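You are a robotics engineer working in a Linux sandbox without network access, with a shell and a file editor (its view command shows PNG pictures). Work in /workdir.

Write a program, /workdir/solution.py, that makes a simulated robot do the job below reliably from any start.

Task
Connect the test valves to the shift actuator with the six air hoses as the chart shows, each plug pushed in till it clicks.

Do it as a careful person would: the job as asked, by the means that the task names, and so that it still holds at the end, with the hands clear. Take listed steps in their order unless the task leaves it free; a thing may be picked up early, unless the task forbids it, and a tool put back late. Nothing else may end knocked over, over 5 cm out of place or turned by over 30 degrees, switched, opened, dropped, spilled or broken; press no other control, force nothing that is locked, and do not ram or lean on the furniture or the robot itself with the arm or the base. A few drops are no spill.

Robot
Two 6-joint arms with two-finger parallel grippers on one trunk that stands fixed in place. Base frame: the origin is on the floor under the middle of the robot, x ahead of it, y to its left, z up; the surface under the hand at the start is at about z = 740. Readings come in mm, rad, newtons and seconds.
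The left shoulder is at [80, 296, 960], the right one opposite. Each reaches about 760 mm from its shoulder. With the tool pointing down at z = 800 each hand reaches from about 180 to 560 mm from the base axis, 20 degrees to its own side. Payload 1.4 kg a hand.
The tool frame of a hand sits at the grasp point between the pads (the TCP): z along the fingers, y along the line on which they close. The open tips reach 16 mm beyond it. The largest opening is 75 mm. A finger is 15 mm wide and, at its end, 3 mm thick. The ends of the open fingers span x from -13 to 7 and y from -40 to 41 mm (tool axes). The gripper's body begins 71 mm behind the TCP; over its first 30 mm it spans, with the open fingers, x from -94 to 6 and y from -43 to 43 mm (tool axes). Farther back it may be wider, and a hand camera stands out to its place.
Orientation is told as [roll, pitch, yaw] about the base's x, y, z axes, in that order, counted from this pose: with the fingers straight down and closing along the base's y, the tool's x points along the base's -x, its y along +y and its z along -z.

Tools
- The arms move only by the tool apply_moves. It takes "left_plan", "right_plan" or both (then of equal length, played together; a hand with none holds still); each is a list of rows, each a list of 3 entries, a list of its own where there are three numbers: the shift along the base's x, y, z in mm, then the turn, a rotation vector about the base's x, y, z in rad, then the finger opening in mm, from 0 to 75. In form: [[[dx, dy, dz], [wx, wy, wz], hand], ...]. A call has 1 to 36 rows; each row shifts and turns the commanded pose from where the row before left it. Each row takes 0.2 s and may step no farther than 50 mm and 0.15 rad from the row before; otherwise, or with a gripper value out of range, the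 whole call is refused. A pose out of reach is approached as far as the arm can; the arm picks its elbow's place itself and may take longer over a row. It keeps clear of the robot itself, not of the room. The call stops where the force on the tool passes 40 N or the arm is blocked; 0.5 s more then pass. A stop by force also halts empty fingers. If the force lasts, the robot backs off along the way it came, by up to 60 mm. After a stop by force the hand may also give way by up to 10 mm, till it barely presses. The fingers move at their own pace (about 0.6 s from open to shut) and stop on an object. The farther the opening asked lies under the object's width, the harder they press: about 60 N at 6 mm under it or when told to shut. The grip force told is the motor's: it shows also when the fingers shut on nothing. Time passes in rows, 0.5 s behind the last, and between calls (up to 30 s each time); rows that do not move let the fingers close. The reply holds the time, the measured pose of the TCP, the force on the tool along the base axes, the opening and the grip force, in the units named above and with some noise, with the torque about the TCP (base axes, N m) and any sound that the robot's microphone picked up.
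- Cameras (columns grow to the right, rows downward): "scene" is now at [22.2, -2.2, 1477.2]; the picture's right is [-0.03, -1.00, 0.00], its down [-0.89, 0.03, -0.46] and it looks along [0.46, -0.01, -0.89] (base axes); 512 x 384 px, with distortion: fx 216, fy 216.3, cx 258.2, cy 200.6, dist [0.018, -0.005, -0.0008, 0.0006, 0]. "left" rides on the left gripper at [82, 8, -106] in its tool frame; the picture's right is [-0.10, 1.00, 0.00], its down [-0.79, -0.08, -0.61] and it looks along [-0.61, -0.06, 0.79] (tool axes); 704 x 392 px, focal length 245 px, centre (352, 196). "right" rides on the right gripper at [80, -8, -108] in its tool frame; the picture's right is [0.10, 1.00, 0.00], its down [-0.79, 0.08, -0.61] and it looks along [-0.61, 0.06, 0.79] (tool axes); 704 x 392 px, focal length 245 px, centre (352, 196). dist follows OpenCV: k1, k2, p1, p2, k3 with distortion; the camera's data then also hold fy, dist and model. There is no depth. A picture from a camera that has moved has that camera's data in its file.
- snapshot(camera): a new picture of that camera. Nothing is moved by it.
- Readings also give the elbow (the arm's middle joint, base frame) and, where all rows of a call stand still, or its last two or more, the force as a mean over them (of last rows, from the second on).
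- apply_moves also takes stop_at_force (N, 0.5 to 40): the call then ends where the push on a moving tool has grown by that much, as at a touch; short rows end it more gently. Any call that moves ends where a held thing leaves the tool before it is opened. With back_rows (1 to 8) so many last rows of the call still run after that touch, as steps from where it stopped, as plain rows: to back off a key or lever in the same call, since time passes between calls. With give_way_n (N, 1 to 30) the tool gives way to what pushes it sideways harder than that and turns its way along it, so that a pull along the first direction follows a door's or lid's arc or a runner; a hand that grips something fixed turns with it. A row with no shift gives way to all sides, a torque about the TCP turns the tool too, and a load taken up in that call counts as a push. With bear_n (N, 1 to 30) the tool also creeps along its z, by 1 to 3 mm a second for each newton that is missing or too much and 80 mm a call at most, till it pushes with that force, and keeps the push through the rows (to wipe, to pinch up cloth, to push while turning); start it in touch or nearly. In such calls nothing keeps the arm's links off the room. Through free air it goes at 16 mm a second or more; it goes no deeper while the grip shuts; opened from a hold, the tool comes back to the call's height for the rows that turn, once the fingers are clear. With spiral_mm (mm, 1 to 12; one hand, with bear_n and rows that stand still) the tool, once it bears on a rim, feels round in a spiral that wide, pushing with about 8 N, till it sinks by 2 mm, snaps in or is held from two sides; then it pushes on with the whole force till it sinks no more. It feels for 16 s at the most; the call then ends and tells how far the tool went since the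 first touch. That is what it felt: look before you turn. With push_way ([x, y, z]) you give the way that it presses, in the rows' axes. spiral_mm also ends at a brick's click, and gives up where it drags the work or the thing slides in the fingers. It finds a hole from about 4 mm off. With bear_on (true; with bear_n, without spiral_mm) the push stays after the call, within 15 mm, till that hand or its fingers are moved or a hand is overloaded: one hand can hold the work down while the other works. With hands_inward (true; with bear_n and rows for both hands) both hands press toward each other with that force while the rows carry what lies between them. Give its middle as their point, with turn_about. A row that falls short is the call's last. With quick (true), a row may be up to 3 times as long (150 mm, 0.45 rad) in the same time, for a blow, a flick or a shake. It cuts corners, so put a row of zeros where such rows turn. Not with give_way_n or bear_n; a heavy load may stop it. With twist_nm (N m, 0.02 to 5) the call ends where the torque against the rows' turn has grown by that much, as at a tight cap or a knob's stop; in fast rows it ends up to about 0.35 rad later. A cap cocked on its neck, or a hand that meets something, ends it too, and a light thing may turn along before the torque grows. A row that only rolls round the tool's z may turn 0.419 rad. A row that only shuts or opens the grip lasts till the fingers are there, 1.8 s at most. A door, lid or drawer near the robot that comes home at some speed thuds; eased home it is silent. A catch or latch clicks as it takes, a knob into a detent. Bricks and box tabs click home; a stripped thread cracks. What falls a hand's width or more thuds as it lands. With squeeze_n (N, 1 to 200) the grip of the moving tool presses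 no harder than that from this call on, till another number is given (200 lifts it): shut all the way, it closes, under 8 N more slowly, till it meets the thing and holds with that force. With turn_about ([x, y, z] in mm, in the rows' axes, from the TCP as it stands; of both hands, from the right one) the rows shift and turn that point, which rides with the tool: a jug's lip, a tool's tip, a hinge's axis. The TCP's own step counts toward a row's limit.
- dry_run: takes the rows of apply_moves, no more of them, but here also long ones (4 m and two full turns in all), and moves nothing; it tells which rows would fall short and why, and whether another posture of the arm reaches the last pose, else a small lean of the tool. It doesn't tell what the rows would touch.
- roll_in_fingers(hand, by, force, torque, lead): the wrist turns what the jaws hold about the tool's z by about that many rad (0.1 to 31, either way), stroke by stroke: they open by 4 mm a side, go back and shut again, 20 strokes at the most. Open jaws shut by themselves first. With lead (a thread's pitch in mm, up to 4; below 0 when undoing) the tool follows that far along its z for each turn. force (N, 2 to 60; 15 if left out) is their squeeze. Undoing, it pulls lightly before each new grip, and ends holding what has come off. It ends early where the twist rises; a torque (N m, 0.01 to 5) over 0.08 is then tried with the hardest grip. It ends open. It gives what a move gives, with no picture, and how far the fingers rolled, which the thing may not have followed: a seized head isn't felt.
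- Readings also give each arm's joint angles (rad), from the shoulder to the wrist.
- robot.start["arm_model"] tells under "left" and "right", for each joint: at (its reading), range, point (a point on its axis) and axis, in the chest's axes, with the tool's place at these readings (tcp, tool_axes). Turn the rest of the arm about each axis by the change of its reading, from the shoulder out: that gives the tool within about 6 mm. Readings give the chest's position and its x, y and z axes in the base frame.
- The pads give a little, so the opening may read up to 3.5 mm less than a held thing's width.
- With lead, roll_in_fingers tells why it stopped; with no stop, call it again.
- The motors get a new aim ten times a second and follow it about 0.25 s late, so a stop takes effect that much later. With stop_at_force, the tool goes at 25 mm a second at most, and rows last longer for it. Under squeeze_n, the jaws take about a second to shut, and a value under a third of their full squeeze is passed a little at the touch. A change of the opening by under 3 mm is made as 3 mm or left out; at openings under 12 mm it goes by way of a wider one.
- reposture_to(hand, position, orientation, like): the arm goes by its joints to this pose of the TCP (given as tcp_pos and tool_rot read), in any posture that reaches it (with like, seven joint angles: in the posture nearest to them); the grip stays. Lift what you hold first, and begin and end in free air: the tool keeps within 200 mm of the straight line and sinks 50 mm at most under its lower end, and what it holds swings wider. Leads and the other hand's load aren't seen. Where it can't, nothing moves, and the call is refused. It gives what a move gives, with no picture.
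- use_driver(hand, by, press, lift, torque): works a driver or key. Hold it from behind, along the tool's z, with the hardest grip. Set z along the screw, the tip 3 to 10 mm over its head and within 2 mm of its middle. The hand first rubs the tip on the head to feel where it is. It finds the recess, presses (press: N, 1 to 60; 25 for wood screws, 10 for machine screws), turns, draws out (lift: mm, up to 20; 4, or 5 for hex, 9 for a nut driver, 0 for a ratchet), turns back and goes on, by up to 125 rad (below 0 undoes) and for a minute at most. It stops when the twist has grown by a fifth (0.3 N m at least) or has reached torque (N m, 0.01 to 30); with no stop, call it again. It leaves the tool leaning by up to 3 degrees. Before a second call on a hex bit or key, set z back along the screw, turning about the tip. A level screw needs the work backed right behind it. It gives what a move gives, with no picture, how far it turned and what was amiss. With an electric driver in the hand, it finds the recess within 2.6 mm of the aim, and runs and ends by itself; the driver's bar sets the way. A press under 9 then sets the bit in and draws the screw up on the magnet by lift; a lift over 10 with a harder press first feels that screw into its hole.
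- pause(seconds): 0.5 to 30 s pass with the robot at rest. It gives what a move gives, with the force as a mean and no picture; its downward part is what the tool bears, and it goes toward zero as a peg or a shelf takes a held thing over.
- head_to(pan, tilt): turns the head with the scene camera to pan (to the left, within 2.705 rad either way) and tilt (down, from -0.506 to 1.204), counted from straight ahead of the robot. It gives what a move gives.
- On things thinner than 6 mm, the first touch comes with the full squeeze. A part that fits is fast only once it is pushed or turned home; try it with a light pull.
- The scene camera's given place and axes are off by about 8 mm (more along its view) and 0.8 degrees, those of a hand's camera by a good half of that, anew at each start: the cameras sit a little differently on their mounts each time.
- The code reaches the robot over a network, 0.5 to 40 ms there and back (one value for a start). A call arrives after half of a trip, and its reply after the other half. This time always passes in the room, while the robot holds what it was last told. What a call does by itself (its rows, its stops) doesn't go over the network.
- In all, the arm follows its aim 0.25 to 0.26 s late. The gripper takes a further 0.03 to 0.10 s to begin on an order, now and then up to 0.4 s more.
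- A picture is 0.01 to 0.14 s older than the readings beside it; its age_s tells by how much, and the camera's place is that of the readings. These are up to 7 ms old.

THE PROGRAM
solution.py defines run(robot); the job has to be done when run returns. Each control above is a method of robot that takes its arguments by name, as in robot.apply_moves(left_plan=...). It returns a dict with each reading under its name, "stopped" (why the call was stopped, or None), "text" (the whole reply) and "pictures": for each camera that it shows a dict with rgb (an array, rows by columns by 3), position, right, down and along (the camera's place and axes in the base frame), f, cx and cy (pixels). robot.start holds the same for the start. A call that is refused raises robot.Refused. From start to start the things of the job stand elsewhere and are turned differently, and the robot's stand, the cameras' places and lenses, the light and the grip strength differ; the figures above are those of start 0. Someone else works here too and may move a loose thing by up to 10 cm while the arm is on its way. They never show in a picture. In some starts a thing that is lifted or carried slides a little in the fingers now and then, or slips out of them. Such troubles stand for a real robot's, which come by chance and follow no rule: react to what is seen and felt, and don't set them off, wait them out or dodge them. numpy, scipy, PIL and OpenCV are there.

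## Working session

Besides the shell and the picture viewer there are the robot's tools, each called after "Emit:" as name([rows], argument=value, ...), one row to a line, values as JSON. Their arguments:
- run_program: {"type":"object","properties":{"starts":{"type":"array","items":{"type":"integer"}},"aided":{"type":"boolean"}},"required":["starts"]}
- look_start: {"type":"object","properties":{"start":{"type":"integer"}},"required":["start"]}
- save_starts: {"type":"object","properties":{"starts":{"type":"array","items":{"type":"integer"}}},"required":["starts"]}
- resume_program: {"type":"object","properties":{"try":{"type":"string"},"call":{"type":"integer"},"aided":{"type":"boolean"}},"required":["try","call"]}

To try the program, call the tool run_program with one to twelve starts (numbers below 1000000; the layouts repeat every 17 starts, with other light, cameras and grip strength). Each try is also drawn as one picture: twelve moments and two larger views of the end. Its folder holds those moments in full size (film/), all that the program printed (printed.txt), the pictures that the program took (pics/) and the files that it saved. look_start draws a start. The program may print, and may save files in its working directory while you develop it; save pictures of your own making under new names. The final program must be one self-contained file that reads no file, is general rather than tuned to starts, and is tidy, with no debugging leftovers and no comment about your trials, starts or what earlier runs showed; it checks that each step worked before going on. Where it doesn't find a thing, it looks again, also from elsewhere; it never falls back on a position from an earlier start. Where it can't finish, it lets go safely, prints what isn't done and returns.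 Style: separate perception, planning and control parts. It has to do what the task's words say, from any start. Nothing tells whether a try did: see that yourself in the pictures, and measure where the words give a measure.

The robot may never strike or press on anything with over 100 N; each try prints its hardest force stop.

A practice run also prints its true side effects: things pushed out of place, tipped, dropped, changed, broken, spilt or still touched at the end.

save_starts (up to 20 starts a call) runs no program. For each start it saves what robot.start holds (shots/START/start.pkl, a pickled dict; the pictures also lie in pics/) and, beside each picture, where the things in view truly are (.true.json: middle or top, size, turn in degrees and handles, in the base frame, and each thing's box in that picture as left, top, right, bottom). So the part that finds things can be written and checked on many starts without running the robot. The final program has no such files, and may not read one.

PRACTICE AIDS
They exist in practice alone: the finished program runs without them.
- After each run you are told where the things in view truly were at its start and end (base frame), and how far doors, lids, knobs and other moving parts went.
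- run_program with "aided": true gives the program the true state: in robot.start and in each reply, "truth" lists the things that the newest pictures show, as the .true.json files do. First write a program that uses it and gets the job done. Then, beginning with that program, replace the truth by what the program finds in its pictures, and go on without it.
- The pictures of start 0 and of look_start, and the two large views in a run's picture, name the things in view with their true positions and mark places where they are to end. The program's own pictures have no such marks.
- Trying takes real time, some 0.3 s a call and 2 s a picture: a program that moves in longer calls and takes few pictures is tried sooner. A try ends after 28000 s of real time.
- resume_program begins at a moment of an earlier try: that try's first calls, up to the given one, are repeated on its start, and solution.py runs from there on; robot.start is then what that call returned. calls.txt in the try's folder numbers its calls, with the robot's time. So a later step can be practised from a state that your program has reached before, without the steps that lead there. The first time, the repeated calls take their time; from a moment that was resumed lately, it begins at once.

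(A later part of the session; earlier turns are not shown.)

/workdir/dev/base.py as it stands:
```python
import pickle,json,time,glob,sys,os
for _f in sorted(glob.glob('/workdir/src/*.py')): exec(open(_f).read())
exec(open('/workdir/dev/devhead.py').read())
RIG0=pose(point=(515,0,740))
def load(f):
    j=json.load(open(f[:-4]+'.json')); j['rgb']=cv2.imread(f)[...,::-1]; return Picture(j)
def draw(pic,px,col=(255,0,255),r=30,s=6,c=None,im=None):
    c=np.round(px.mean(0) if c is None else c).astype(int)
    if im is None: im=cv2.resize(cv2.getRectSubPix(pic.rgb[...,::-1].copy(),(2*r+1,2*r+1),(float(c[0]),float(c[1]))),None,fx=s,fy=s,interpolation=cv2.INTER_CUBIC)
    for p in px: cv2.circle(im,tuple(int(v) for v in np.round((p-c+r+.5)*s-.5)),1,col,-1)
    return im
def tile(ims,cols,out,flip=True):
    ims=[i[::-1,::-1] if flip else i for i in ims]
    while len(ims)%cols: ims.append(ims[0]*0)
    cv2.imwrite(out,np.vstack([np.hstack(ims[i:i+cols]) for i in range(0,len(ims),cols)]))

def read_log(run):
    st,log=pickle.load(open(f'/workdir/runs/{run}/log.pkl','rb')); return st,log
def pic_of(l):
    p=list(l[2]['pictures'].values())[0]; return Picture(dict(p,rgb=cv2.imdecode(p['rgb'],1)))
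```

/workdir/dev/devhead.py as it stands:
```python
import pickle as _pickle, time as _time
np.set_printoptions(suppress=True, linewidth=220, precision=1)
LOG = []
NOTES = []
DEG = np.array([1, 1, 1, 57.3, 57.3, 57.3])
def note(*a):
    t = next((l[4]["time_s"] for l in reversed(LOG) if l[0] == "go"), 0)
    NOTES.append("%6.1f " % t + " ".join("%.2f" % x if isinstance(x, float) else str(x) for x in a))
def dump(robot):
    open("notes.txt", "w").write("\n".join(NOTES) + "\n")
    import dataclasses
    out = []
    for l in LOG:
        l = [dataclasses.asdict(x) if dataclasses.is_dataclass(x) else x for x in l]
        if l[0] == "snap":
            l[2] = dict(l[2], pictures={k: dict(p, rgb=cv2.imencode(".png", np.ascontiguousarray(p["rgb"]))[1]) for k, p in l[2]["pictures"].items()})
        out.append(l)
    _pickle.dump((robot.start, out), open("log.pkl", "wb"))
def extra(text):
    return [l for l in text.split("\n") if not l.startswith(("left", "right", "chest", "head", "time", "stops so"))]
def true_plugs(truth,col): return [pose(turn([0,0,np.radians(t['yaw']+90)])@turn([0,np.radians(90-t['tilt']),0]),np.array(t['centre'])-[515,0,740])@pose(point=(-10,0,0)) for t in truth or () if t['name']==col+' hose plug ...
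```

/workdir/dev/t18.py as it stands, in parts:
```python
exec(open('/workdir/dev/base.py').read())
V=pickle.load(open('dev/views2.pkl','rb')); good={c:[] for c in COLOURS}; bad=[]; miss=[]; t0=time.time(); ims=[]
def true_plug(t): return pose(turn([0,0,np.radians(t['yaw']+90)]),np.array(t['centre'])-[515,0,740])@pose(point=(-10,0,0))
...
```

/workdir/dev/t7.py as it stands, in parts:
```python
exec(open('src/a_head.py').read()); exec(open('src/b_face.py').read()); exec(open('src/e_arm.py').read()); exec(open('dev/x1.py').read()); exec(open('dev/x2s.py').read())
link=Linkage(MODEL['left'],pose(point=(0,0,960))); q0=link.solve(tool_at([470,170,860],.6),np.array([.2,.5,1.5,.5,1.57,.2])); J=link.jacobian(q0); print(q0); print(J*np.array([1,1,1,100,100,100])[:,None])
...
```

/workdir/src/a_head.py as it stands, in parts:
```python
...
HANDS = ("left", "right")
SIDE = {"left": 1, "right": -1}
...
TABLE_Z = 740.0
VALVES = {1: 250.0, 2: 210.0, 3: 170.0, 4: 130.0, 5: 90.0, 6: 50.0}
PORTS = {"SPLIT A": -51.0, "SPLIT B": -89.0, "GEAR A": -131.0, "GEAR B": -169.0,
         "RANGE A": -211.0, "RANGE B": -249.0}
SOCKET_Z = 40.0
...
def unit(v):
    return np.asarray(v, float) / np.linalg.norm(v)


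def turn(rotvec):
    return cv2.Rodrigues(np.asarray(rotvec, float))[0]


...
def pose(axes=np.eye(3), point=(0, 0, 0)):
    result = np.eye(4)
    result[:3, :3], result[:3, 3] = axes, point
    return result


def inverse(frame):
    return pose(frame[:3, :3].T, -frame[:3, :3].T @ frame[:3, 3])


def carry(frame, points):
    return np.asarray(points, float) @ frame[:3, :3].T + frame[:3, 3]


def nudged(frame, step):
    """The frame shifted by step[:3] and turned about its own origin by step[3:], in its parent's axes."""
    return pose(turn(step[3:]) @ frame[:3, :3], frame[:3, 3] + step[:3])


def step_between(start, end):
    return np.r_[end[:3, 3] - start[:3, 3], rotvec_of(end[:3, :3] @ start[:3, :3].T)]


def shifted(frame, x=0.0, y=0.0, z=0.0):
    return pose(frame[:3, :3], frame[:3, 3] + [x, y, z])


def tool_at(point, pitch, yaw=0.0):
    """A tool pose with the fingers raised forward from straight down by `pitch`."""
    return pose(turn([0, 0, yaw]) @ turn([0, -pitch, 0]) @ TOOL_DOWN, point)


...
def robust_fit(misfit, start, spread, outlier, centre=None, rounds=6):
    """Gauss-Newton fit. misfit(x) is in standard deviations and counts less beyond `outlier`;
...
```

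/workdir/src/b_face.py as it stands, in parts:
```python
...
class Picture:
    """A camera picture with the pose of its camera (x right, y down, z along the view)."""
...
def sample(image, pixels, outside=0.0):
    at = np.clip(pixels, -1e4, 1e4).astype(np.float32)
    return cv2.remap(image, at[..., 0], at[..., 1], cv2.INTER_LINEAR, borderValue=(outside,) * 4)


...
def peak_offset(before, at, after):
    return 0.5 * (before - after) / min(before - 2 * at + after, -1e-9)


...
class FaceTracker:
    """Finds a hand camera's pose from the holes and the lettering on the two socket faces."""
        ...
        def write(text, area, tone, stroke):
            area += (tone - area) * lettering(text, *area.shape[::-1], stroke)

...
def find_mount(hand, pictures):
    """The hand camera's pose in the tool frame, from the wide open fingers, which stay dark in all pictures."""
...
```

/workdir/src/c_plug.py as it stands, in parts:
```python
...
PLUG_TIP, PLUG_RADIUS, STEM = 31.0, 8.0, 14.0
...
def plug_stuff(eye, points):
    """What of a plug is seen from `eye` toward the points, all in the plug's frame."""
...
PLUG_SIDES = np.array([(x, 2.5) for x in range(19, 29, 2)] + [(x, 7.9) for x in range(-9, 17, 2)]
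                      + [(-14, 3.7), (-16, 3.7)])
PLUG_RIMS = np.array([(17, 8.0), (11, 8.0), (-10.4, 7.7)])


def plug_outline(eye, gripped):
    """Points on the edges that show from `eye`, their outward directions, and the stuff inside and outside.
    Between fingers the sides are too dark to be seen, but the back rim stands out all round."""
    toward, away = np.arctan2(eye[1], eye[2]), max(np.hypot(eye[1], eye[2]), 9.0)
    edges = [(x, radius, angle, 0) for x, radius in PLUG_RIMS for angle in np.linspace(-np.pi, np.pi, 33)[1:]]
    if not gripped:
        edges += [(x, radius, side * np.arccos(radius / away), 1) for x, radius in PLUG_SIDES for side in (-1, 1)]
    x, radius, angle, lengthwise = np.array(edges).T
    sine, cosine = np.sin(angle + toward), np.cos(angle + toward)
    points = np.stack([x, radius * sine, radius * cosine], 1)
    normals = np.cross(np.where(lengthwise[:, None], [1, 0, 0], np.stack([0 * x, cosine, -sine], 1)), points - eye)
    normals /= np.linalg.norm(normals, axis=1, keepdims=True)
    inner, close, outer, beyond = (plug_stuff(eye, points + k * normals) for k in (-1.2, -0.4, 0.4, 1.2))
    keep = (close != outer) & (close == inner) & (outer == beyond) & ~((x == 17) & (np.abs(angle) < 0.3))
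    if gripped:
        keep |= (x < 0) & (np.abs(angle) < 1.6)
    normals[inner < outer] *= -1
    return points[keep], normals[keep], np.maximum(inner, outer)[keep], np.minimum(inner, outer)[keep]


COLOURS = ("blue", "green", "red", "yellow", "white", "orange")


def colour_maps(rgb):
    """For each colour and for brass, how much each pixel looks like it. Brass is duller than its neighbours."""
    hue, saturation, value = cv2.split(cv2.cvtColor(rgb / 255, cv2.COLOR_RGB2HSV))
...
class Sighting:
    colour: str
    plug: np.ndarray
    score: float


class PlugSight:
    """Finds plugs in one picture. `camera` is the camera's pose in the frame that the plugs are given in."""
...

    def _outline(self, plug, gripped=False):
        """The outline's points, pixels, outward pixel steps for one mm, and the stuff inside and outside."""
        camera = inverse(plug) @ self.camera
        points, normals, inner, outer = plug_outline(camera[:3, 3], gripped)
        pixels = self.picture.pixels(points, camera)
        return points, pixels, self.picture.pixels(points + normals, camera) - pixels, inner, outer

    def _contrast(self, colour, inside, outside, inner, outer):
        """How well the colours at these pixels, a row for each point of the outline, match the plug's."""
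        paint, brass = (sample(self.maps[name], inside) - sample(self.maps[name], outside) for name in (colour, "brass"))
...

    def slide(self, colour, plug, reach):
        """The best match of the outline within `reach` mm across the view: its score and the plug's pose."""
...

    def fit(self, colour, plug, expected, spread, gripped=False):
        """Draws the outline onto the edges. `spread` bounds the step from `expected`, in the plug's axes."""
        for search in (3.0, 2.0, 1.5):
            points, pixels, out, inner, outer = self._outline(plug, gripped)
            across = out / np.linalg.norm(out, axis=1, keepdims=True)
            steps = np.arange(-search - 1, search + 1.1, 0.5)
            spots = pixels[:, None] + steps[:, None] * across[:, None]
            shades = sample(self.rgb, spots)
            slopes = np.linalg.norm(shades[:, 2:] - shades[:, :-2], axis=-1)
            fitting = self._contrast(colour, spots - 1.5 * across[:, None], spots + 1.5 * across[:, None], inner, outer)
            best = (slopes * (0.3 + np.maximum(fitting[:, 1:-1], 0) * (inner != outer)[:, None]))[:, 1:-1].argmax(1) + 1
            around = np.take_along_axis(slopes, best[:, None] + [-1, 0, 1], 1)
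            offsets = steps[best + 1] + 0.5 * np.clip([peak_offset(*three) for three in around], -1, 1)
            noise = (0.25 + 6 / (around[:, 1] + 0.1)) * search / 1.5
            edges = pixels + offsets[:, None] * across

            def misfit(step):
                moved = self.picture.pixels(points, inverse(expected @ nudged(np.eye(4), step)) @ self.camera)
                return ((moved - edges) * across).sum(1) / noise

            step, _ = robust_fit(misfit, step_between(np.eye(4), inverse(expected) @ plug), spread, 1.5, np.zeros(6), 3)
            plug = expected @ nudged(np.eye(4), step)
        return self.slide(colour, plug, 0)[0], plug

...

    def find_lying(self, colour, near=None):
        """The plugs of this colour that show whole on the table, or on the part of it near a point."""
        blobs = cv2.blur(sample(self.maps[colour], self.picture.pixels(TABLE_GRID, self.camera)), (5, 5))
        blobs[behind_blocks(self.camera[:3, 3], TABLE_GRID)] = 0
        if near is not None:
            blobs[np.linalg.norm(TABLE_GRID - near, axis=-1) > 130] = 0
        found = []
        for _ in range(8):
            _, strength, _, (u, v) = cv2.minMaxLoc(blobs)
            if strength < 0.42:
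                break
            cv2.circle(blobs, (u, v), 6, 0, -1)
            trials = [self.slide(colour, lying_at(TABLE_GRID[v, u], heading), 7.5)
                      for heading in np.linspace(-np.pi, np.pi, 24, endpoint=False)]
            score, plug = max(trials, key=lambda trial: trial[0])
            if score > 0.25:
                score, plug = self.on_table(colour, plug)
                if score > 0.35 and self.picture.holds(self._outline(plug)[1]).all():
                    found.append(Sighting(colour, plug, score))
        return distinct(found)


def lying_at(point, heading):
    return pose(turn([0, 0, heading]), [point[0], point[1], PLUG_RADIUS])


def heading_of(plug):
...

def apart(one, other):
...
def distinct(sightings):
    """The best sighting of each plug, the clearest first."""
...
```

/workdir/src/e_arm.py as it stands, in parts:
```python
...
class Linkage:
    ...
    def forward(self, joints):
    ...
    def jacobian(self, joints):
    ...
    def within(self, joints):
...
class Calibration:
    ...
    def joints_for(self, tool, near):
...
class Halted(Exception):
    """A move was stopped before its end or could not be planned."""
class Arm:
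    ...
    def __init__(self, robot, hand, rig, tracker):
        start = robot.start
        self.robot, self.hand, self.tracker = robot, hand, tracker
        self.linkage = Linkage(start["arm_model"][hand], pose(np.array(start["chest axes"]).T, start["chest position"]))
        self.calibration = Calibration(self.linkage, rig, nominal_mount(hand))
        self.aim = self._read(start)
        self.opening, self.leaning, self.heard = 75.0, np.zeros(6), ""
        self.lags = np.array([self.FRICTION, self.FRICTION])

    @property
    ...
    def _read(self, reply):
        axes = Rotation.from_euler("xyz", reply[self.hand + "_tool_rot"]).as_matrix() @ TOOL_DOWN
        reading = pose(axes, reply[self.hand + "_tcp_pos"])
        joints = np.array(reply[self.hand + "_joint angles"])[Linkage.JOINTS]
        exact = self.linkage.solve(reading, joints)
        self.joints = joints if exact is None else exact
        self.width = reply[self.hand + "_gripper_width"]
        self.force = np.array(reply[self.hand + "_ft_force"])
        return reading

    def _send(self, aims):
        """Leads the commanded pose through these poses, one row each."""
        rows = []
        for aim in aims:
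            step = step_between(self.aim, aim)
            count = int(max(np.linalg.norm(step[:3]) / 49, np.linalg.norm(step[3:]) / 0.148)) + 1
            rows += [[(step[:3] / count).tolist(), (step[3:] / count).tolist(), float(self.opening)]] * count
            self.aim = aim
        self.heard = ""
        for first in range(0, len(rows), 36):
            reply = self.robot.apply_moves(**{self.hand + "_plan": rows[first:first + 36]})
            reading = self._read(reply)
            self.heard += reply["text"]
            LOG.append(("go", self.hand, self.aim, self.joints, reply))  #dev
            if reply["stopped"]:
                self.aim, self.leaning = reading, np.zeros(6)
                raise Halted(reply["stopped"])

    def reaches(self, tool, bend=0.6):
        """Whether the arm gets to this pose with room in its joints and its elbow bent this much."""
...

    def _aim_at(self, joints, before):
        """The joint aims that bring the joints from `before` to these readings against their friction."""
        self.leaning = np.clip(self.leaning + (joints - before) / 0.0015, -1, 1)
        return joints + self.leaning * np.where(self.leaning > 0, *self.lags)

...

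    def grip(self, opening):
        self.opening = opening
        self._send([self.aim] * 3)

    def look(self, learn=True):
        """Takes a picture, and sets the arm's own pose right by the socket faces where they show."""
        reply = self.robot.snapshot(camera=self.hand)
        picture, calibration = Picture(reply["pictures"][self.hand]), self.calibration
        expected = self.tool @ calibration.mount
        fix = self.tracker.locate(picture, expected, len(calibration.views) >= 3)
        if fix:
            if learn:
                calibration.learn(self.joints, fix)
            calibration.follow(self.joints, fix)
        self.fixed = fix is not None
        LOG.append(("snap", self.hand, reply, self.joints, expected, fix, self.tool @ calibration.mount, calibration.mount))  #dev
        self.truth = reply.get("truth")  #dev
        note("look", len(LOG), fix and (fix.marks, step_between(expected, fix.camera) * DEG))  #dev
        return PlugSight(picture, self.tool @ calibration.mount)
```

View /workdir/v/m.png

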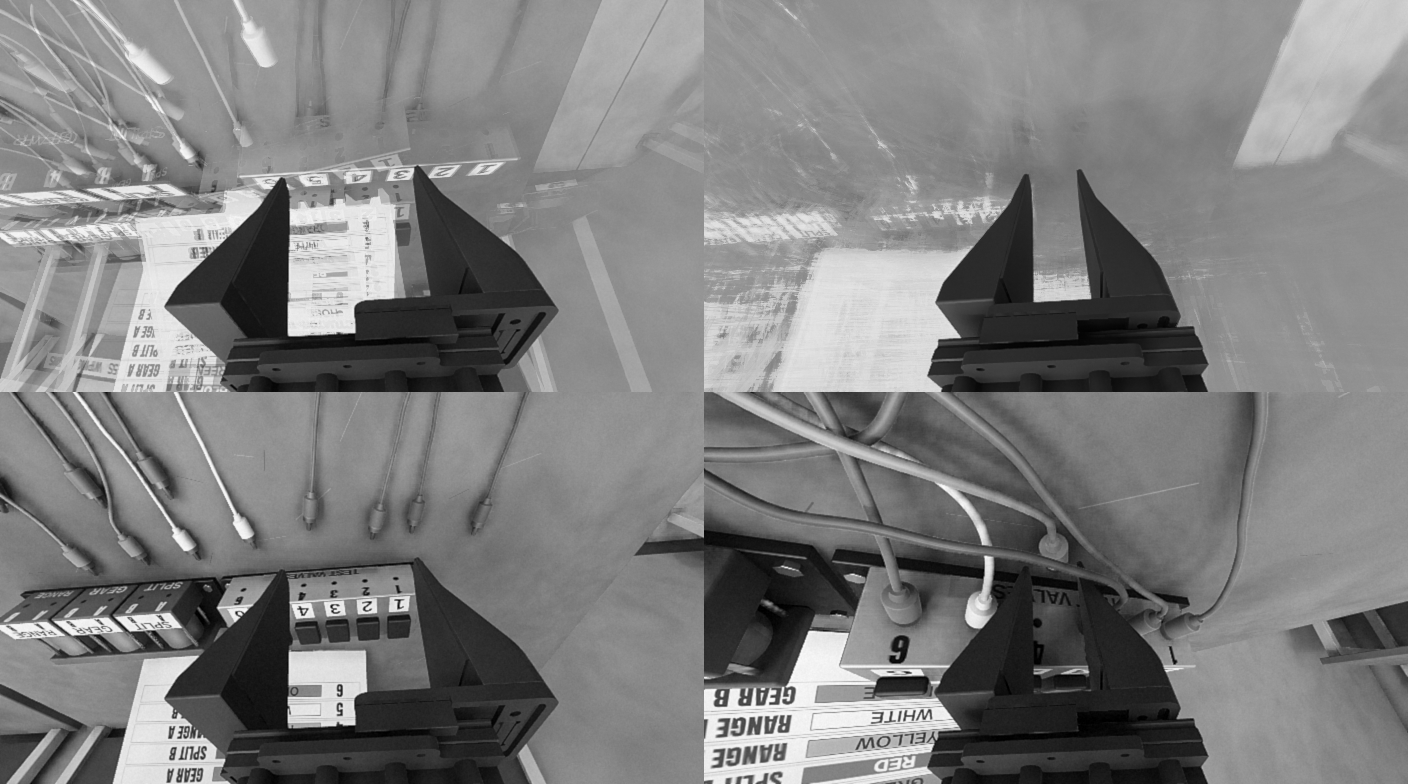

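```bash
cd /workdir; cp -r src dev/src_015; python - <<'E'
s=open('src/c_plug.py').read()
a=s.index('def plug_outline'); b=s.index('COLOURS = ')
s=s[:a]+'''def on_cylinders(eye, x, radius, angle, lengthwise=False):
    """Points on a plug's edges, `angle` round from the side that faces the eye, and directions across them."""
    sine, cosine = np.sin(angle + np.arctan2(eye[1], eye[2])), np.cos(angle + np.arctan2(eye[1], eye[2]))
    points = np.stack([x, radius * sine, radius * cosine], 1)
    along = np.where(np.reshape(lengthwise, (-1, 1)), [1, 0, 0], np.stack([0 * x, cosine, -sine], 1))
    normals = np.cross(along, points - eye)
    return points, normals / np.linalg.norm(normals, axis=1, keepdims=True)


def plug_outline(eye):
    """Points on the edges that show from `eye`, their outward directions, and the stuff inside and outside."""
    away = max(np.hypot(eye[1], eye[2]), 9.0)
    edges = [(x, radius, angle, 0) for x, radius in PLUG_RIMS for angle in np.linspace(-np.pi, np.pi, 33)[1:]]
    edges += [(x, radius, side * np.arccos(radius / away), 1) for x, radius in PLUG_SIDES for side in (-1, 1)]
    x, radius, angle, lengthwise = np.array(edges).T
    points, normals = on_cylinders(eye, x, radius, angle, lengthwise)
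    inner, close, outer, beyond = (plug_stuff(eye, points + k * normals) for k in (-1.2, -0.4, 0.4, 1.2))
    keep = (close != outer) & (close == inner) & (outer == beyond) & ~((x == 17) & (np.abs(angle) < 0.3))
    normals[inner < outer] *= -1
    return points[keep], normals[keep], np.maximum(inner, outer)[keep], np.minimum(inner, outer)[keep]


def strongest_edges(steps, slopes, weights=1.0):
    """For each row of slopes, taken between the steps, where the steepest one lies and how steep it is."""
    best = (slopes * weights)[:, 1:-1].argmax(1) + 1
    around = np.take_along_axis(slopes, best[:, None] + [-1, 0, 1], 1)
    return steps[best + 1] + 0.5 * np.clip([peak_offset(*three) for three in around], -1, 1), np.maximum(around[:, 1], 0)


'''+s[b:]
s=s.replace('''    def _outline(self, plug, gripped=False):''','''    def _outline(self, plug):''').replace("plug_outline(camera[:3, 3], gripped)","plug_outline(camera[:3, 3])")
a=s.index('    def fit(self'); b=s.index('    def find_lying')
s=s[:a]+'''    def _drawn_to(self, edges, across, noise, points, plug, expected, spread):
        """The pose that brings the points onto the edges. `spread` bounds its step from `expected`, in its axes."""
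        def misfit(step):
            moved = self.picture.pixels(points, inverse(expected @ nudged(np.eye(4), step)) @ self.camera)
            return ((moved - edges) * across).sum(1) / noise

        step, _ = robust_fit(misfit, step_between(np.eye(4), inverse(expected) @ plug), spread, 1.5, np.zeros(6), 4)
        return expected @ nudged(np.eye(4), step)

    def on_table(self, colour, plug):
        """The score and pose of a plug that lies on the table about where `plug` shows."""
        eye = self.camera[:3, 3]
        ray = plug[:3, 3] - eye
        plug = level = lying_at(eye + ray * (PLUG_RADIUS - eye[2]) / min(ray[2], -1.0), heading_of(plug))
        for search in (3.0, 2.0, 1.5):
            points, pixels, out, inner, outer = self._outline(plug)
            across = out / np.linalg.norm(out, axis=1, keepdims=True)
            steps = np.arange(-search - 1, search + 1.1, 0.5)
            spots = pixels[:, None] + steps[:, None] * across[:, None]
            shades = sample(self.rgb, spots)
            fitting = self._contrast(colour, spots - 1.5 * across[:, None], spots + 1.5 * across[:, None], inner, outer)
            offsets, slopes = strongest_edges(steps, np.linalg.norm(shades[:, 2:] - shades[:, :-2], axis=-1),
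                                              0.3 + np.maximum(fitting[:, 1:-1], 0))
            plug = self._drawn_to(pixels + offsets[:, None] * across, across, (0.25 + 6 / (slopes + 0.1)) * search / 1.5,
                                  points, plug, level, [8, 8, 0.7, 0.001, 0.01, 0.3])
        return self.slide(colour, plug, 0)[0], plug

    def _rims(self, plug):
        """The points, pixels and outward directions of the rims that show from close behind."""
        camera = inverse(plug) @ self.camera
        points, normals = on_cylinders(camera[:3, 3], *CLOSE_RIMS.T)
        normals *= np.sign((normals * points)[:, 1:].sum(1, keepdims=True))
        pixels = self.picture.pixels(points, camera)
        out = self.picture.pixels(points + normals, camera) - pixels
        return points, pixels, out / np.linalg.norm(out, axis=1, keepdims=True)

    def close_up(self, colour, expected, reach, tilt):
        """The score and pose of a plug between the fingers, within `reach` pixels and `tilt` of where it is expected."""
        brass, paint = (np.maximum(self.rgb @ np.float32(TINTS[name]), 0) for name in ("brass", colour))

        def tint(spots):
            return np.where(CLOSE_RIMS[:, :1] > 15, sample(brass, spots), sample(paint, spots))

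        def best_shift(pitch):
            plug = expected @ pose(turn([0, pitch, 0]))
            _, pixels, out = self._rims(plug)
            shifts = np.stack(np.meshgrid(*(np.arange(-r, r + 1.0) for r in reach)), -1).reshape(-1, 2)
            inside, outside = (tint((pixels + k * out)[:, None] + shifts) for k in (-1.5, 1.5))
            scores = np.clip((inside - outside) / (inside + outside + 20) / 0.4, -1, 1).mean(0) - 0.75 * pitch ** 2
            shift = shifts[scores.argmax()] / self.picture.focal * carry(inverse(self.camera), plug[:3, 3])[2]
            return scores.max(), nudged(plug, np.r_[self.camera[:3, :2] @ shift, 0, 0, 0])

        score, plug = max(map(best_shift, np.linspace(-tilt, tilt, 9)), key=lambda trial: trial[0])
        for search in (2.0, 1.5):
            points, pixels, out = self._rims(plug)
            steps = np.arange(-search - 1, search + 1.1, 0.5)
            tints = tint(pixels[:, None] + steps[:, None] * out[:, None])
            offsets, slopes = strongest_edges(steps, tints[:, :-2] - tints[:, 2:])
            plug = self._drawn_to(pixels + offsets[:, None] * out, out, 0.25 + 3 / (slopes + 0.1),
                                  points, plug, expected, [1.5, reach[0] / 2, 1.5, 0.001, tilt / 2, 0.03])
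        return score, plug

    def crowding(self, plug):
        """How much of the room that the fingers need beside this plug is taken by hoses."""
        taken = sum(self.maps[colour] for colour in COLOURS)
        return max(sample(taken, self.picture.pixels(carry(plug, FINGER_ROOM * [1, side, 1]), self.camera)).mean()
                   for side in (-1, 1))

'''+s[b:]
s=s.replace('''PLUG_RIMS = np.array([(17, 8.0), (11, 8.0), (-10.4, 7.7)])
''','''PLUG_RIMS = np.array([(17, 8.0), (11, 8.0), (-10.4, 7.7)])
CLOSE_RIMS = np.array([(x, PLUG_RADIUS, side * angle) for side in (-1, 1) for x, arc in (
    (16.7, (0.45, 1.0, 4)), (10.5, (0.1, 1.25, 7)), (-10.0, (1.3, 2.6, 8))) for angle in np.linspace(*arc)])
FINGER_ROOM = np.stack(np.broadcast_arrays(*np.meshgrid(np.arange(-15.0, 7), np.arange(12.0, 18)), -2), -1)
''')
s=s.replace('''COLOURS = ("blue", "green", "red", "yellow", "white", "orange")
''','''COLOURS = ("blue", "green", "red", "yellow", "white", "orange")
# Mixes of red, green and blue in which each stuff is brighter than what lies round it, also in the shade.
TINTS = {"blue": (-1, 0, 1), "green": (-0.5, 1, -0.5), "red": (1, -1, 0), "yellow": (0, 1, -1),
         "white": (0, 0, 1), "orange": (1, -1, 0), "brass": (1, 0, -1)}
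''')
s=s.replace('''    plug: np.ndarray
    score: float
''','''    plug: np.ndarray
    score: float = 1.0
    crowding: float = 0.0
''').replace("Sighting(colour, plug, score))","Sighting(colour, plug, score, self.crowding(plug)))")
open('src/c_plug.py','w').write(s)

s=open('src/e_arm.py').read()
s=s.replace('''        self.lags = np.array([self.FRICTION, self.FRICTION])
''','''        self.friction = self.FRICTION.copy()
''').replace('''        self.heard = ""
        for first''','''        for first''')
s=s.replace("self.opening, self.leaning, self.heard = 75.0, np.zeros(6), \"\"","self.opening, self.leaning, self.clicks = 75.0, np.zeros(6), 0")
s=s.replace('''self.heard += reply["text"]''','''self.clicks += "snap" in reply["text"]''')
s=s.replace('''        self.force = np.array(reply[self.hand + "_ft_force"])
''','''        self.force = np.array(reply[self.hand + "_ft_force"])  #dev
''')
a=s.index('    def _aim_at'); b=s.index('    def grip(')
s=s[:a]+'''    def _joints_for(self, tool):
        joints = self.calibration.joints_for(tool, self.joints)
        if joints is None:
            raise Halted("a pose is out of reach")
        return self.linkage.within(joints)

    def _aim_at(self, joints, before):
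        """The joint aims that bring the joints from `before` to these readings against their friction."""
        self.leaning = np.clip(self.leaning + (joints - before) / 0.0015, -1, 1)
        return joints + self.leaning * self.friction

    def _travel(self, way, free):
        """Leads the joints through these readings. After a free move, where they came to rest shows
        their friction, and the commanded pose is reckoned anew from there, which takes up any load."""
        start, leaning = self.joints, self.leaning
        aims = [self._aim_at(joints, before) for before, joints in zip([start, *way], way)]
        self._send([self.linkage.forward(aim) for aim in aims + aims[-1:]])
        if free:
            short = (way[-1] - self.joints) * self.leaning
            turned = (leaning * self.leaning < -0.9) & (np.abs(way[-1] - start).max() < 0.5)
            LOG.append(("land", self.hand, way[-1], self.joints, start, leaning, self.leaning, self.friction))  #dev
            self.friction = np.clip(self.friction + 0.12 * turned * np.clip(short, -0.006, 0.006),
                                    0.5 * self.FRICTION, 1.6 * self.FRICTION)
            self.aim = self.linkage.forward(self.joints + self.leaning * self.friction)

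    def move(self, *tools, pace=40.0, free=True):
        """Goes straight from pose to pose, `pace` mm a row, easing out. `free` tells that nothing is to be touched."""
        way, start = [self.joints], self.tool
        for tool in tools:
            step = step_between(start, tool)
            length = max(np.linalg.norm(step[:3]), 300 * np.linalg.norm(step[3:]), 0.1)
            left, stride = [0.0], 1.5 if tool is tools[-1] else pace
            while left[0] + stride < length:
                left, stride = [left[0] + stride, *left], min(2.4 * stride, pace)
            for distance in left:
                joints = self.calibration.joints_for(nudged(start, (1 - distance / length) * step), way[-1])
                if joints is not None:
                    way.append(self.linkage.within(joints))
            start = tool
        if joints is None:
            raise Halted("a pose is out of reach")
        self._travel(way[1:], free)

    def approach(self, tool, direction):
        """Comes to a pose by a short run-up in which every joint moves, and repeats that till it is met exactly."""
        goal = self._joints_for(tool)
        run = goal - self._joints_for(shifted(tool, *(-6 * direction)))
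        run = np.copysign(np.maximum(np.abs(run), 0.35 * self.friction), run)
        for _ in range(3):
            self._travel([goal - share * run for share in (1, 1, 1, 0.6, 0.25, 0)], True)
            miss = step_between(self.tool, tool)[:3]
            note("approach", miss, (goal - self.joints) * 1e3)  #dev
            if np.linalg.norm(np.cross(miss, direction)) < 0.4 and abs(miss @ direction) < 1.5:
                break

    def press(self, tool, at, forces):
        """Aims so far beyond this pose that the point `at` pushes along x with one force after the other."""
        joints = self._joints_for(tool)
        wrench = np.r_[1, 0, 0, np.cross(at - tool[:3, 3], [1, 0, 0])]
        give = self.linkage.jacobian(joints + self.calibration.offsets).T @ wrench / self.STIFFNESS
        aim = self._aim_at(joints, self.joints)
        self._send([self.linkage.forward(self.linkage.within(aim + force * give)) for force in forces])

'''+s[b:]
s=s.replace('''        self.fixed = fix is not None
''','')
open('src/e_arm.py','w').write(s)
E
cat > src/d_plan.py <<'E'


# ======================================================================================
# Planning
# ======================================================================================

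HOSE_LENGTH = 455.0
ARC_DEPTH, BACK_ROW = 205.0, -228.0
# Tool poses in a plug's frame. Only the first is fit for pushing a plug in; the others serve to turn one.
GRASPS = (tool_at((-10, 0, 13), 0.55), tool_at((-2, 0, 14), 0.0), tool_at((2, 0, 14), 0.0, np.pi))


def seated_at(socket, roll=0.0):
    return pose(turn([roll, 0, 0]), [STEM - PLUG_TIP, socket, SOCKET_Z])


def in_sweep(plug, lanes):
    """Whether a hose that is laid between these two values of y may come to lie over this plug or fence it in."""
    across = abs(plug[1, 3] - np.mean(lanes)) / (np.ptp(lanes) / 2 + 35)
    return across ** 2.5 + abs(plug[0, 3] / ARC_DEPTH) ** 2.5 < 1


@dataclass
class Step:
    """One plug is taken up and brought to `target`: into a socket or, without one, to a better place."""
    sighting: Sighting
    hand: str
    grasp: np.ndarray
    target: np.ndarray
    socket: float | None = None


class Planner:
    """Chooses the next step. Before a hose is laid across the table, the loose plugs in its way go to the back."""

    def __init__(self, chart, arms):
        self.chart, self.arms = chart, arms
        self.failures = Counter()
        self.loose, self.seated, self.sockets = [], set(), {}

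    def _picks(self, hand, plug, grasp):
        return all(self.arms[hand].reaches(plug @ grasp @ pose(point=(0, 0, -back))) for back in (0, 50))

    def _seat(self, hand, socket):
        """The pose in which this hand seats a plug, leaning over as little as its reach needs, or None."""
        seats = (seated_at(socket, -SIDE[hand] * roll) for roll in (0.0, 0.15, 0.3))
        return next((seat for seat in seats if self.arms[hand].reaches(seat @ GRASPS[0], 0.95)), None)

    def _direct(self, sighting, socket):
        """The step that takes a plug straight to its socket, or None."""
        for hand in sorted(HANDS, key=lambda hand: -SIDE[hand] * socket + 200 * self.failures[socket, hand]):
            seat = self._seat(hand, socket)
            if seat is not None and self._picks(hand, sighting.plug, GRASPS[0]):
                return Step(sighting, hand, GRASPS[0], seat, socket)
        return None

    def _mate(self, sighting):
        """The pose of the plug at the other end of the hose, or None where it was not seen."""
        ends = [seated_at(y) for y in self.chart[sighting.colour] if y in self.seated]
        ends += [other.plug for other in self.loose if other.colour == sighting.colour and other is not sighting]
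        return ends[0] if ends else None

    def free_spots(self, sighting):
        """Poses at the back of the table for this plug, the nearest and least crowded first."""
        others, mate = [other.plug for other in self.loose if other is not sighting], self._mate(sighting)

        def cost(spot):
            total = abs(spot[1, 3] - sighting.plug[1, 3]) / 60 + 2 * abs(heading_of(spot))
            total += sum(max(65 - apart(spot, other), 0) / 8 for other in others)
            if mate is not None:
                total += max(60 - (spot[1, 3] - mate[1, 3]) * np.sign(self.sockets[sighting]), 0) / 30
                total += max(apart(spot, mate) - 0.8 * HOSE_LENGTH, 0) / 10
            return total

        return sorted((lying_at((BACK_ROW, y), heading) for y in range(-440, 441, 10)
                       for heading in (0, -0.7, 0.7, -1.3, 1.3)), key=cost)

    def _put_back(self, sighting):
        """A step that lays a plug at the back, where it is out of the way and can be taken for its socket."""
        hands = sorted(HANDS, key=lambda hand: -SIDE[hand] * sighting.plug[1, 3])
        holds = [(hand, grasp) for grasp in GRASPS for hand in hands if self._picks(hand, sighting.plug, grasp)]
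        for spot in self.free_spots(sighting)[:200] if holds else ():
            hold = next((hold for hold in holds if self._picks(hold[0], spot, hold[1])), None)
            if hold and self._direct(Sighting(sighting.colour, spot), self.sockets[sighting]):
                return Step(sighting, *hold, spot)
        return None

    def _assign(self):
        """The socket for each loose plug. A hose's left plug goes to its valve, so that the hose gets no twist."""
        sockets = {}
        for colour, ends in self.chart.items():
            plugs = sorted((s for s in self.loose if s.colour == colour), key=lambda s: -s.plug[1, 3])
            free = [y for y in ends if y not in self.seated]
            if len(plugs) == 1:
                free.sort(key=lambda y: abs(y - plugs[0].plug[1, 3]))
            sockets.update(zip(plugs, free))
        return sockets

    def _in_the_way(self, sighting):
        ends = self.chart[sighting.colour]
        lanes = ends if self.seated & set(ends) else (sighting.plug[1, 3], self.sockets[sighting])
        return [other for other in self.loose if other.colour != sighting.colour and in_sweep(other.plug, lanes)]

    def _hindrance(self, sighting):
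        failures = sum(self.failures[self.sockets[sighting], hand] for hand in HANDS)
        return 1.5 * failures + 20 * max(sighting.crowding - 0.05, 0)

    def _cost(self, sighting):
        socket, mate = self.sockets[sighting], self._mate(sighting)
        cost = self._hindrance(sighting) + sum(1 + self._hindrance(other) for other in self._in_the_way(sighting))
        if not self.seated & set(self.chart[sighting.colour]):
            cost += abs(socket - sighting.plug[1, 3]) / 250
            if mate is not None:
                crossing = (mate[1, 3] - socket) * np.sign(socket) + 20
                cost += np.clip(crossing / 5, 0, 12) + 3 * (apart(mate, seated_at(socket)) > 0.9 * HOSE_LENGTH)
        return cost

    def next_step(self, loose, seated):
        self.loose, self.seated = loose, seated
        self.sockets = self._assign()
        ranked = sorted(loose, key=self._cost)
        note("rank", [(s.colour, self.sockets[s], round(float(self._cost(s)), 1)) for s in ranked][:6])  #dev
        for sighting in ranked:
            for other in sorted(self._in_the_way(sighting), key=lambda s: self._hindrance(s) + s.plug[0, 3] / 200):
                if step := self._put_back(other):
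                    return step
            if step := self._direct(sighting, self.sockets[sighting]) or self._put_back(sighting):
                return step
        return None
E
cat > src/f_hand.py <<'E'


class Hand(Arm):
    """An arm that handles plugs. `held` is the pose of the plug in its fingers, in the tool frame."""

    OPEN = 26.0
    CARRY_X, CARRY_Z = -60.0, 78.0
    LOOKOUTS = (((-210, 270, 265), 0.15), ((-130, 160, 225), 0.05), ((-170, 450, 245), 0.1))
    TRIES = ((0, 0), (0, 1.0), (0, -1.0), (1.1, 0.3), (-1.1, 0.3), (0, 2.0), (0.9, -1.4), (-0.9, -1.4))

    def __init__(self, robot, hand, rig, tracker):
        super().__init__(robot, hand, rig, tracker)
        self.colour, self.held = None, None

    @property
    def plug(self):
        return self.tool @ self.held

    def go_to_lookout(self, number):
        point, pitch = self.LOOKOUTS[number]
        lookout = tool_at(np.multiply(point, (1, SIDE[self.hand], 1)), pitch)
        if apart(self.tool, lookout) > 25:
            self.move(lookout, pace=48)

    def calibrate(self):
        """Looks at the socket faces from several sides to learn where the hand truly is."""
        side, pictures = SIDE[self.hand], []
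        for point, pitch, yaw in (((-115, 190, 190), 0.15, 0), ((-65, 250, 130), 0.6, -0.3), ((-65, 120, 120), 0.6, 0.1)):
            self.move(tool_at(np.multiply(point, (1, side, 1)), pitch, yaw * side))
            pictures.append(self.look().picture)
        mount = find_mount(self.hand, pictures)
        if mount is not None:
            self.calibration.rough_mount = mount
        self.look()

    def _find_again(self, sighting):
        """The plug as seen from close above it."""
        hovers = (sighting.plug @ tool_at((-10, 0, 90), pitch) for pitch in (0.25, 0.55, 0.0))
        self.move(next(filter(self.reaches, hovers), shifted(sighting.plug @ GRASPS[2], z=70)), pace=48)
        seen = self.look().find_lying(sighting.colour, sighting.plug[:3, 3])
        nearest = min(seen, key=lambda other: apart(other.plug, sighting.plug), default=None)
        if nearest is None or apart(nearest.plug, sighting.plug) > 25:
            raise Halted("the plug is no longer where it was")
        note("hover", float(nearest.score), "crowd", float(nearest.crowding), step_between(sighting.plug, nearest.plug) * DEG, self.error(sighting.colour, nearest.plug))  #dev
        return nearest

    def _descend(self, grip):
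        """Takes the open fingers along their own direction down to this tool pose."""
        self.move(grip @ pose(point=(0, 0, -14)), grip, pace=8)
        if self.tool[2, 3] > grip[2, 3] + 1.5:
            self.move(grip, free=False)
        note("down", step_between(grip, self.tool) * DEG)  #dev
        if self.tool[2, 3] > grip[2, 3] + 4:
            raise Halted("something is in the fingers' way")

    def pick(self, sighting, grasp):
        colour, self.opening = sighting.colour, self.OPEN
        plug = self._find_again(sighting).plug
        self.move(*(plug @ grasp @ pose(point=(0, 0, -back)) for back in (55, 26)), pace=25)
        sight = self.look()
        if grasp is GRASPS[0]:
            score, seen = sight.close_up(colour, plug, (8, 8), 0.05)
        else:
            score, seen = sight.on_table(colour, sight.slide(colour, plug, 6)[1])
        note("near", float(score), step_between(plug, seen) * DEG, self.error(colour, seen), "tool", step_between(seen @ grasp @ pose(point=(0, 0, -26)), self.tool) * DEG)  #dev
        if score < 0.3:
            raise Halted("the plug is no longer where it was")
        plug = shifted(plug, *step_between(plug, seen)[:3])
        self._descend(plug @ grasp)
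        self.grip(0)
        note("width", self.width)  #dev
        if not 13 < self.width < 16.5:
            raise Halted("the fingers did not close on the plug alone")
        self.colour, self.held = colour, self._centred(inverse(self.tool) @ plug)

    @staticmethod
    def _centred(held):
        """The pose that closed fingers give a plug: midway between them and square to their faces."""
        axis = unit(held[:3, 0] * [1, 0, 1])
        across = np.array([0, np.sign(held[1, 1]), 0])
        return pose(np.array([axis, across, np.cross(axis, across)]).T, held[:3, 3] * [1, 0, 1])

    def _watch(self, learn=True):
        """Looks how the plug sits in the fingers and returns where its tip is."""
        sight = self.look(learn)
        score, plug = sight.close_up(self.colour, self.plug, (3, 9), 0.2)
        self.held = inverse(self.tool) @ plug
        note("held", float(score), "tip", carry(plug, [31, 0, 0]), "axis", plug[1:3, 0] * 57.3, "grip", (inverse(plug) @ self.tool)[:3, 3], self.error(self.colour, plug), "F", self.force, self.width, self.clicks)  #dev
        return carry(plug, [PLUG_TIP, 0, 0])

    def _holding(self, plug):
        """The tool pose that gives the held plug this pose, rolled as the fingers have it."""
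        axis = self.held[:3, 0]
        across = unit([0, np.sign(self.held[1, 1]), 0] - axis * axis[1] * np.sign(self.held[1, 1]))
        return plug @ inverse(pose(np.array([axis, across, np.cross(axis, across)]).T, self.held[:3, 3]))

    def lay_down(self, spot):
        """Takes the plug to a spot on the table, low where it only goes straight back, so that its hose stays flat."""
        plug = self.plug
        height = max(plug[2, 3], 24 if abs(spot[1, 3] - plug[1, 3]) < 50 else 55)
        way = (shifted(plug, x=-15, z=height - plug[2, 3]), shifted(spot, z=height - spot[2, 3]), shifted(spot, z=10))
        self.move(*map(self._holding, way), pace=20)
        self.move(self._holding(shifted(spot, z=1.5)), pace=8, free=False)
        self.let_go()

    def let_go(self):
        self.grip(self.OPEN + 2)
        self.held = None
        self.move(shifted(self.tool, x=-20, z=55), pace=20)

    def _enter(self, seat, offset):
        """Leads the tip along the camera's line of sight to the hole, where an error in depth does no harm,
        and pushes lightly. Tells whether the stem has gone in."""
        touching = shifted(seat, -STEM, *offset)
        hole = carry(touching, [PLUG_TIP, 0, 0])
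        sight = unit(hole - (self._holding(touching) @ self.calibration.mount)[:3, 3])
        for _ in range(3):
            self.approach(self._holding(shifted(touching, *(-5 * sight))), sight)
            miss = np.cross(hole - self._watch(), sight)
            if np.linalg.norm(miss) < 0.5:
                break
        self.move(*(self._holding(shifted(touching, *way)) for way in (sight, 2 * sight + [4, 0, 0])), pace=2, free=False)
        note("touch", offset, miss, carry(self.plug, [31, 0, 0]))  #dev
        self._watch(False)  #dev
        self.press(self._holding(shifted(seat, -3)), hole, (3, 6, 8, 8))
        return self._watch(False)[0] > 4.5

    def _push_home(self, seat):
        """Pushes harder and harder till the plug clicks."""
        for force in (24, 27, 30):
            try:
                self.press(self._holding(shifted(seat, -2)), carry(seat, [PLUG_TIP - STEM, 0, 0]),
                           [*np.arange(12, force, 4), force, force, force, force / 2, 0])
            except Halted:
                pass
            note("push", force)  #dev
            if self._watch(False)[0] > 10 and self.clicks:
                return True
        return False

    def plug_in(self, seat):
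        """Takes the plug forward, then along the blocks above the other hoses, then down and into its socket."""
        plug, self.clicks = self.plug, 0
        ahead = pose(seat[:3, :3], [self.CARRY_X, plug[1, 3], self.CARRY_Z])
        way = (shifted(plug, x=min(self.CARRY_X - plug[0, 3], 0), z=45), ahead, shifted(ahead, y=seat[1, 3] - plug[1, 3]),
               shifted(seat, x=-STEM - 20, z=25))
        self.move(*map(self._holding, way), pace=25)
        self.move(self._holding(shifted(seat, x=-STEM - 14, z=6)))
        self._watch()
        for offset in self.TRIES:
            if self._enter(seat, offset) and self._push_home(seat):
                return self.let_go()
        raise Halted("the plug did not go in")

    def error(self, colour, plug):  #dev
        true = true_plugs(self.truth, colour)  #dev
        return step_between(min(true, key=lambda t: apart(t, plug)), plug) * DEG if true else None  #dev
E
cat > src/g_job.py <<'E'


class Job:
    """The whole task: look, plan one step, do it, and look again."""

    def __init__(self, robot):
        self.robot, self.seated = robot, set()
        rig, tracker = pose(point=(515, 0, TABLE_Z)), FaceTracker()
        self.hands = {hand: Hand(robot, hand, rig, tracker) for hand in HANDS}
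        self.chart = {colour: (VALVES[i + 1], PORTS[port]) for i, (colour, port) in
                      enumerate(zip(COLOURS, ("SPLIT A", "GEAR A", "SPLIT B", "RANGE A", "RANGE B", "GEAR B")))}
        self.planner = Planner(self.chart, self.hands)

    def prepare(self):
        self.hands["right"].go_to_lookout(0)
        for hand in self.hands.values():
            hand.calibrate()
            hand.go_to_lookout(0)

    def _sightings(self, hand):
        sight = hand.look()
        eye = sight.camera[:3, 3]
        seats = [seated_at(y)[:3, 3] for y in self.seated]
        shadows = [lying_at(eye + (seat - eye) * (eye[2] - PLUG_RADIUS) / (eye[2] - seat[2]), 0) for seat in seats]
        return [sighting for colour in COLOURS for sighting in sight.find_lying(colour)
                if all(apart(sighting.plug, shadow) > 15 for shadow in shadows)]

    def loose_plugs(self):
        """The plugs on the table, looked for from one place after the other till all are found."""
        sightings = []
        for lookout in range(len(Hand.LOOKOUTS)):
            for hand in self.hands.values():
                hand.go_to_lookout(lookout)
            sightings = distinct(sightings + [s for hand in self.hands.values() for s in self._sightings(hand)])
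            loose = [sighting for colour, sockets in self.chart.items()
                     for sighting in [s for s in sightings if s.colour == colour][:len(set(sockets) - self.seated)]]
            note("loose", lookout, [(s.colour, s.plug[:2, 3].round().astype(int).tolist(), round(heading_of(s.plug) * 57.3), round(float(s.score), 2), round(float(s.crowding), 2)) for s in sightings])  #dev
            if sum(sighting.score > 0.5 for sighting in loose) + len(self.seated) == 2 * len(self.chart):
                break
        return loose

    def _make_room(self, step):
        """Takes the idle hand out of the way where the working one comes over to its side."""
        idle = self.hands[next(hand for hand in HANDS if hand != step.hand)]
        nearest = max(SIDE[idle.hand] * place[1, 3] for place in (step.sighting.plug, step.target))
        if abs(idle.tool[1, 3]) - nearest < 270:
            idle.go_to_lookout(-1)

    def _do(self, step):
        hand = self.hands[step.hand]
        self._make_room(step)
        hand.pick(step.sighting, step.grasp)
        if step.socket is None:
            hand.lay_down(step.target)
        else:
            hand.plug_in(step.target)
            self.seated.add(step.socket)

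    def _recover(self, step):
        hand = self.hands[step.hand]
        self.planner.failures[self.planner.sockets[step.sighting], step.hand] += 1
        for _ in range(3):
            try:
                if hand.held is not None and hand.width > 10:
                    return hand.lay_down(self.planner.free_spots(step.sighting)[0])
                return hand.let_go()
            except Halted as trouble:
                note("TROUBLE again", trouble)  #dev
                hand.held = None

    def work(self):
        for _ in range(24):
            if len(self.seated) == 2 * len(self.chart):
                break
            step = self.planner.next_step(self.loose_plugs(), self.seated)
            if step is None:
                break
            note("STEP", step.hand, step.sighting.colour, step.sighting.plug[:2, 3], step.socket, step.target[:2, 3])  #dev
            LOG.append(("step", step.hand, step.sighting.colour, step.sighting.plug, step.socket, step.target))  #dev
            try:
                self._do(step)
            except Halted as trouble:
                note("TROUBLE", trouble)  #dev
                self._recover(step)
            self.hands[step.hand].go_to_lookout(0)
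        self.loose_plugs()  #dev
        print(len(self.seated), "seated", dict(self.planner.failures))  #dev


def run(robot):
    job = Job(robot)
    try:
        job.prepare()
        job.work()
    finally:
        dump(robot)  #dev
E
cat > dev/t28.py <<'E'
exec(open('/workdir/dev/base.py').read())
np.set_printoptions(precision=2)
D=pickle.load(open('dev/held.pkl','rb')); rng=np.random.default_rng(0); res=[]
for run,pick,n,hand,col,p,cam,tool,P in D:
    if carry(P,[31,0,0])[0]>1: continue
    S=PlugSight(Picture(dict(p,rgb=cv2.imdecode(p['rgb'],1))),cam)
    sc,plug=S.close_up(col,P@nudged(np.eye(4),rng.normal(size=6)*[1,.5,1,0,.04,.01]),(3,9),.2)
    t0=carry(P,[31,0,0]); t=carry(plug,[31,0,0]); ray=t-cam[:3,3]; e=t+ray*(t0[0]-t[0])/ray[0]-t0
    res.append((col,sc,e[1],e[2],t[0]-t0[0],*(step_between(P,plug)*DEG)[4:]))
for col in COLOURS[:5]:
    A=np.array([r[1:] for r in res if r[0]==col]); print(col,len(A),'med',np.median(A,0),'mad',(1.48*np.median(abs(A-np.median(A,0)),0)),'min sc',np.sort(A[:,0])[:3],'n>1.2',(np.hypot(A[:,1],A[:,2])>1.2).sum())
E
python dev/t28.py; sed -i 's/^V=pickle/V=pickle/' dev/t18.py; python dev/t18.py | head -12
```

```text
blue 70 med [ 1.    0.15  0.26  1.84 -0.92  0.21] mad [0.   0.43 0.53 1.17 1.26 0.57] min sc [0.88 0.88 0.89] n>1.2 8
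green 64 med [ 0.98  0.18 -0.24  0.61  0.75  0.24] mad [0.02 0.45 0.59 0.74 1.03 0.56] min sc [0.83 0.84 0.85] n>1.2 6
red 58 med [ 0.95 -0.09 -0.28  0.49  1.55 -0.23] mad [0.05 0.38 0.63 0.64 0.88 0.39] min sc [0.85 0.86 0.86] n>1.2 2
yellow 46 med [ 0.98  0.12 -0.42  0.36  1.25 -0.12] mad [0.03 0.49 0.48 1.06 1.08 0.73] min sc [0.8  0.85 0.87] n>1.2 5
white 51 med [ 0.93  0.12  0.13 -0.27  0.61  0.05] mad [0.05 0.28 0.64 1.53 1.8  0.36] min sc [0.73 0.79 0.83] n>1.2 6
39.78866219520569 2 1
blue 46 [0.56 0.72 0.77 0.84]
green 48 [0.7  0.76 0.81 0.87]
red 26 [0.65 0.73 0.78 0.88]
yellow 43 [0.56 0.57 0.61 0.74]
white 48 [0.6  0.64 0.74 0.79]
orange 21 [0.57 0.62 0.74 0.81]
(np.float32(0.48683307), 'red', 8, 4, 'right', array([ 22.02, 339.4 ]))
```

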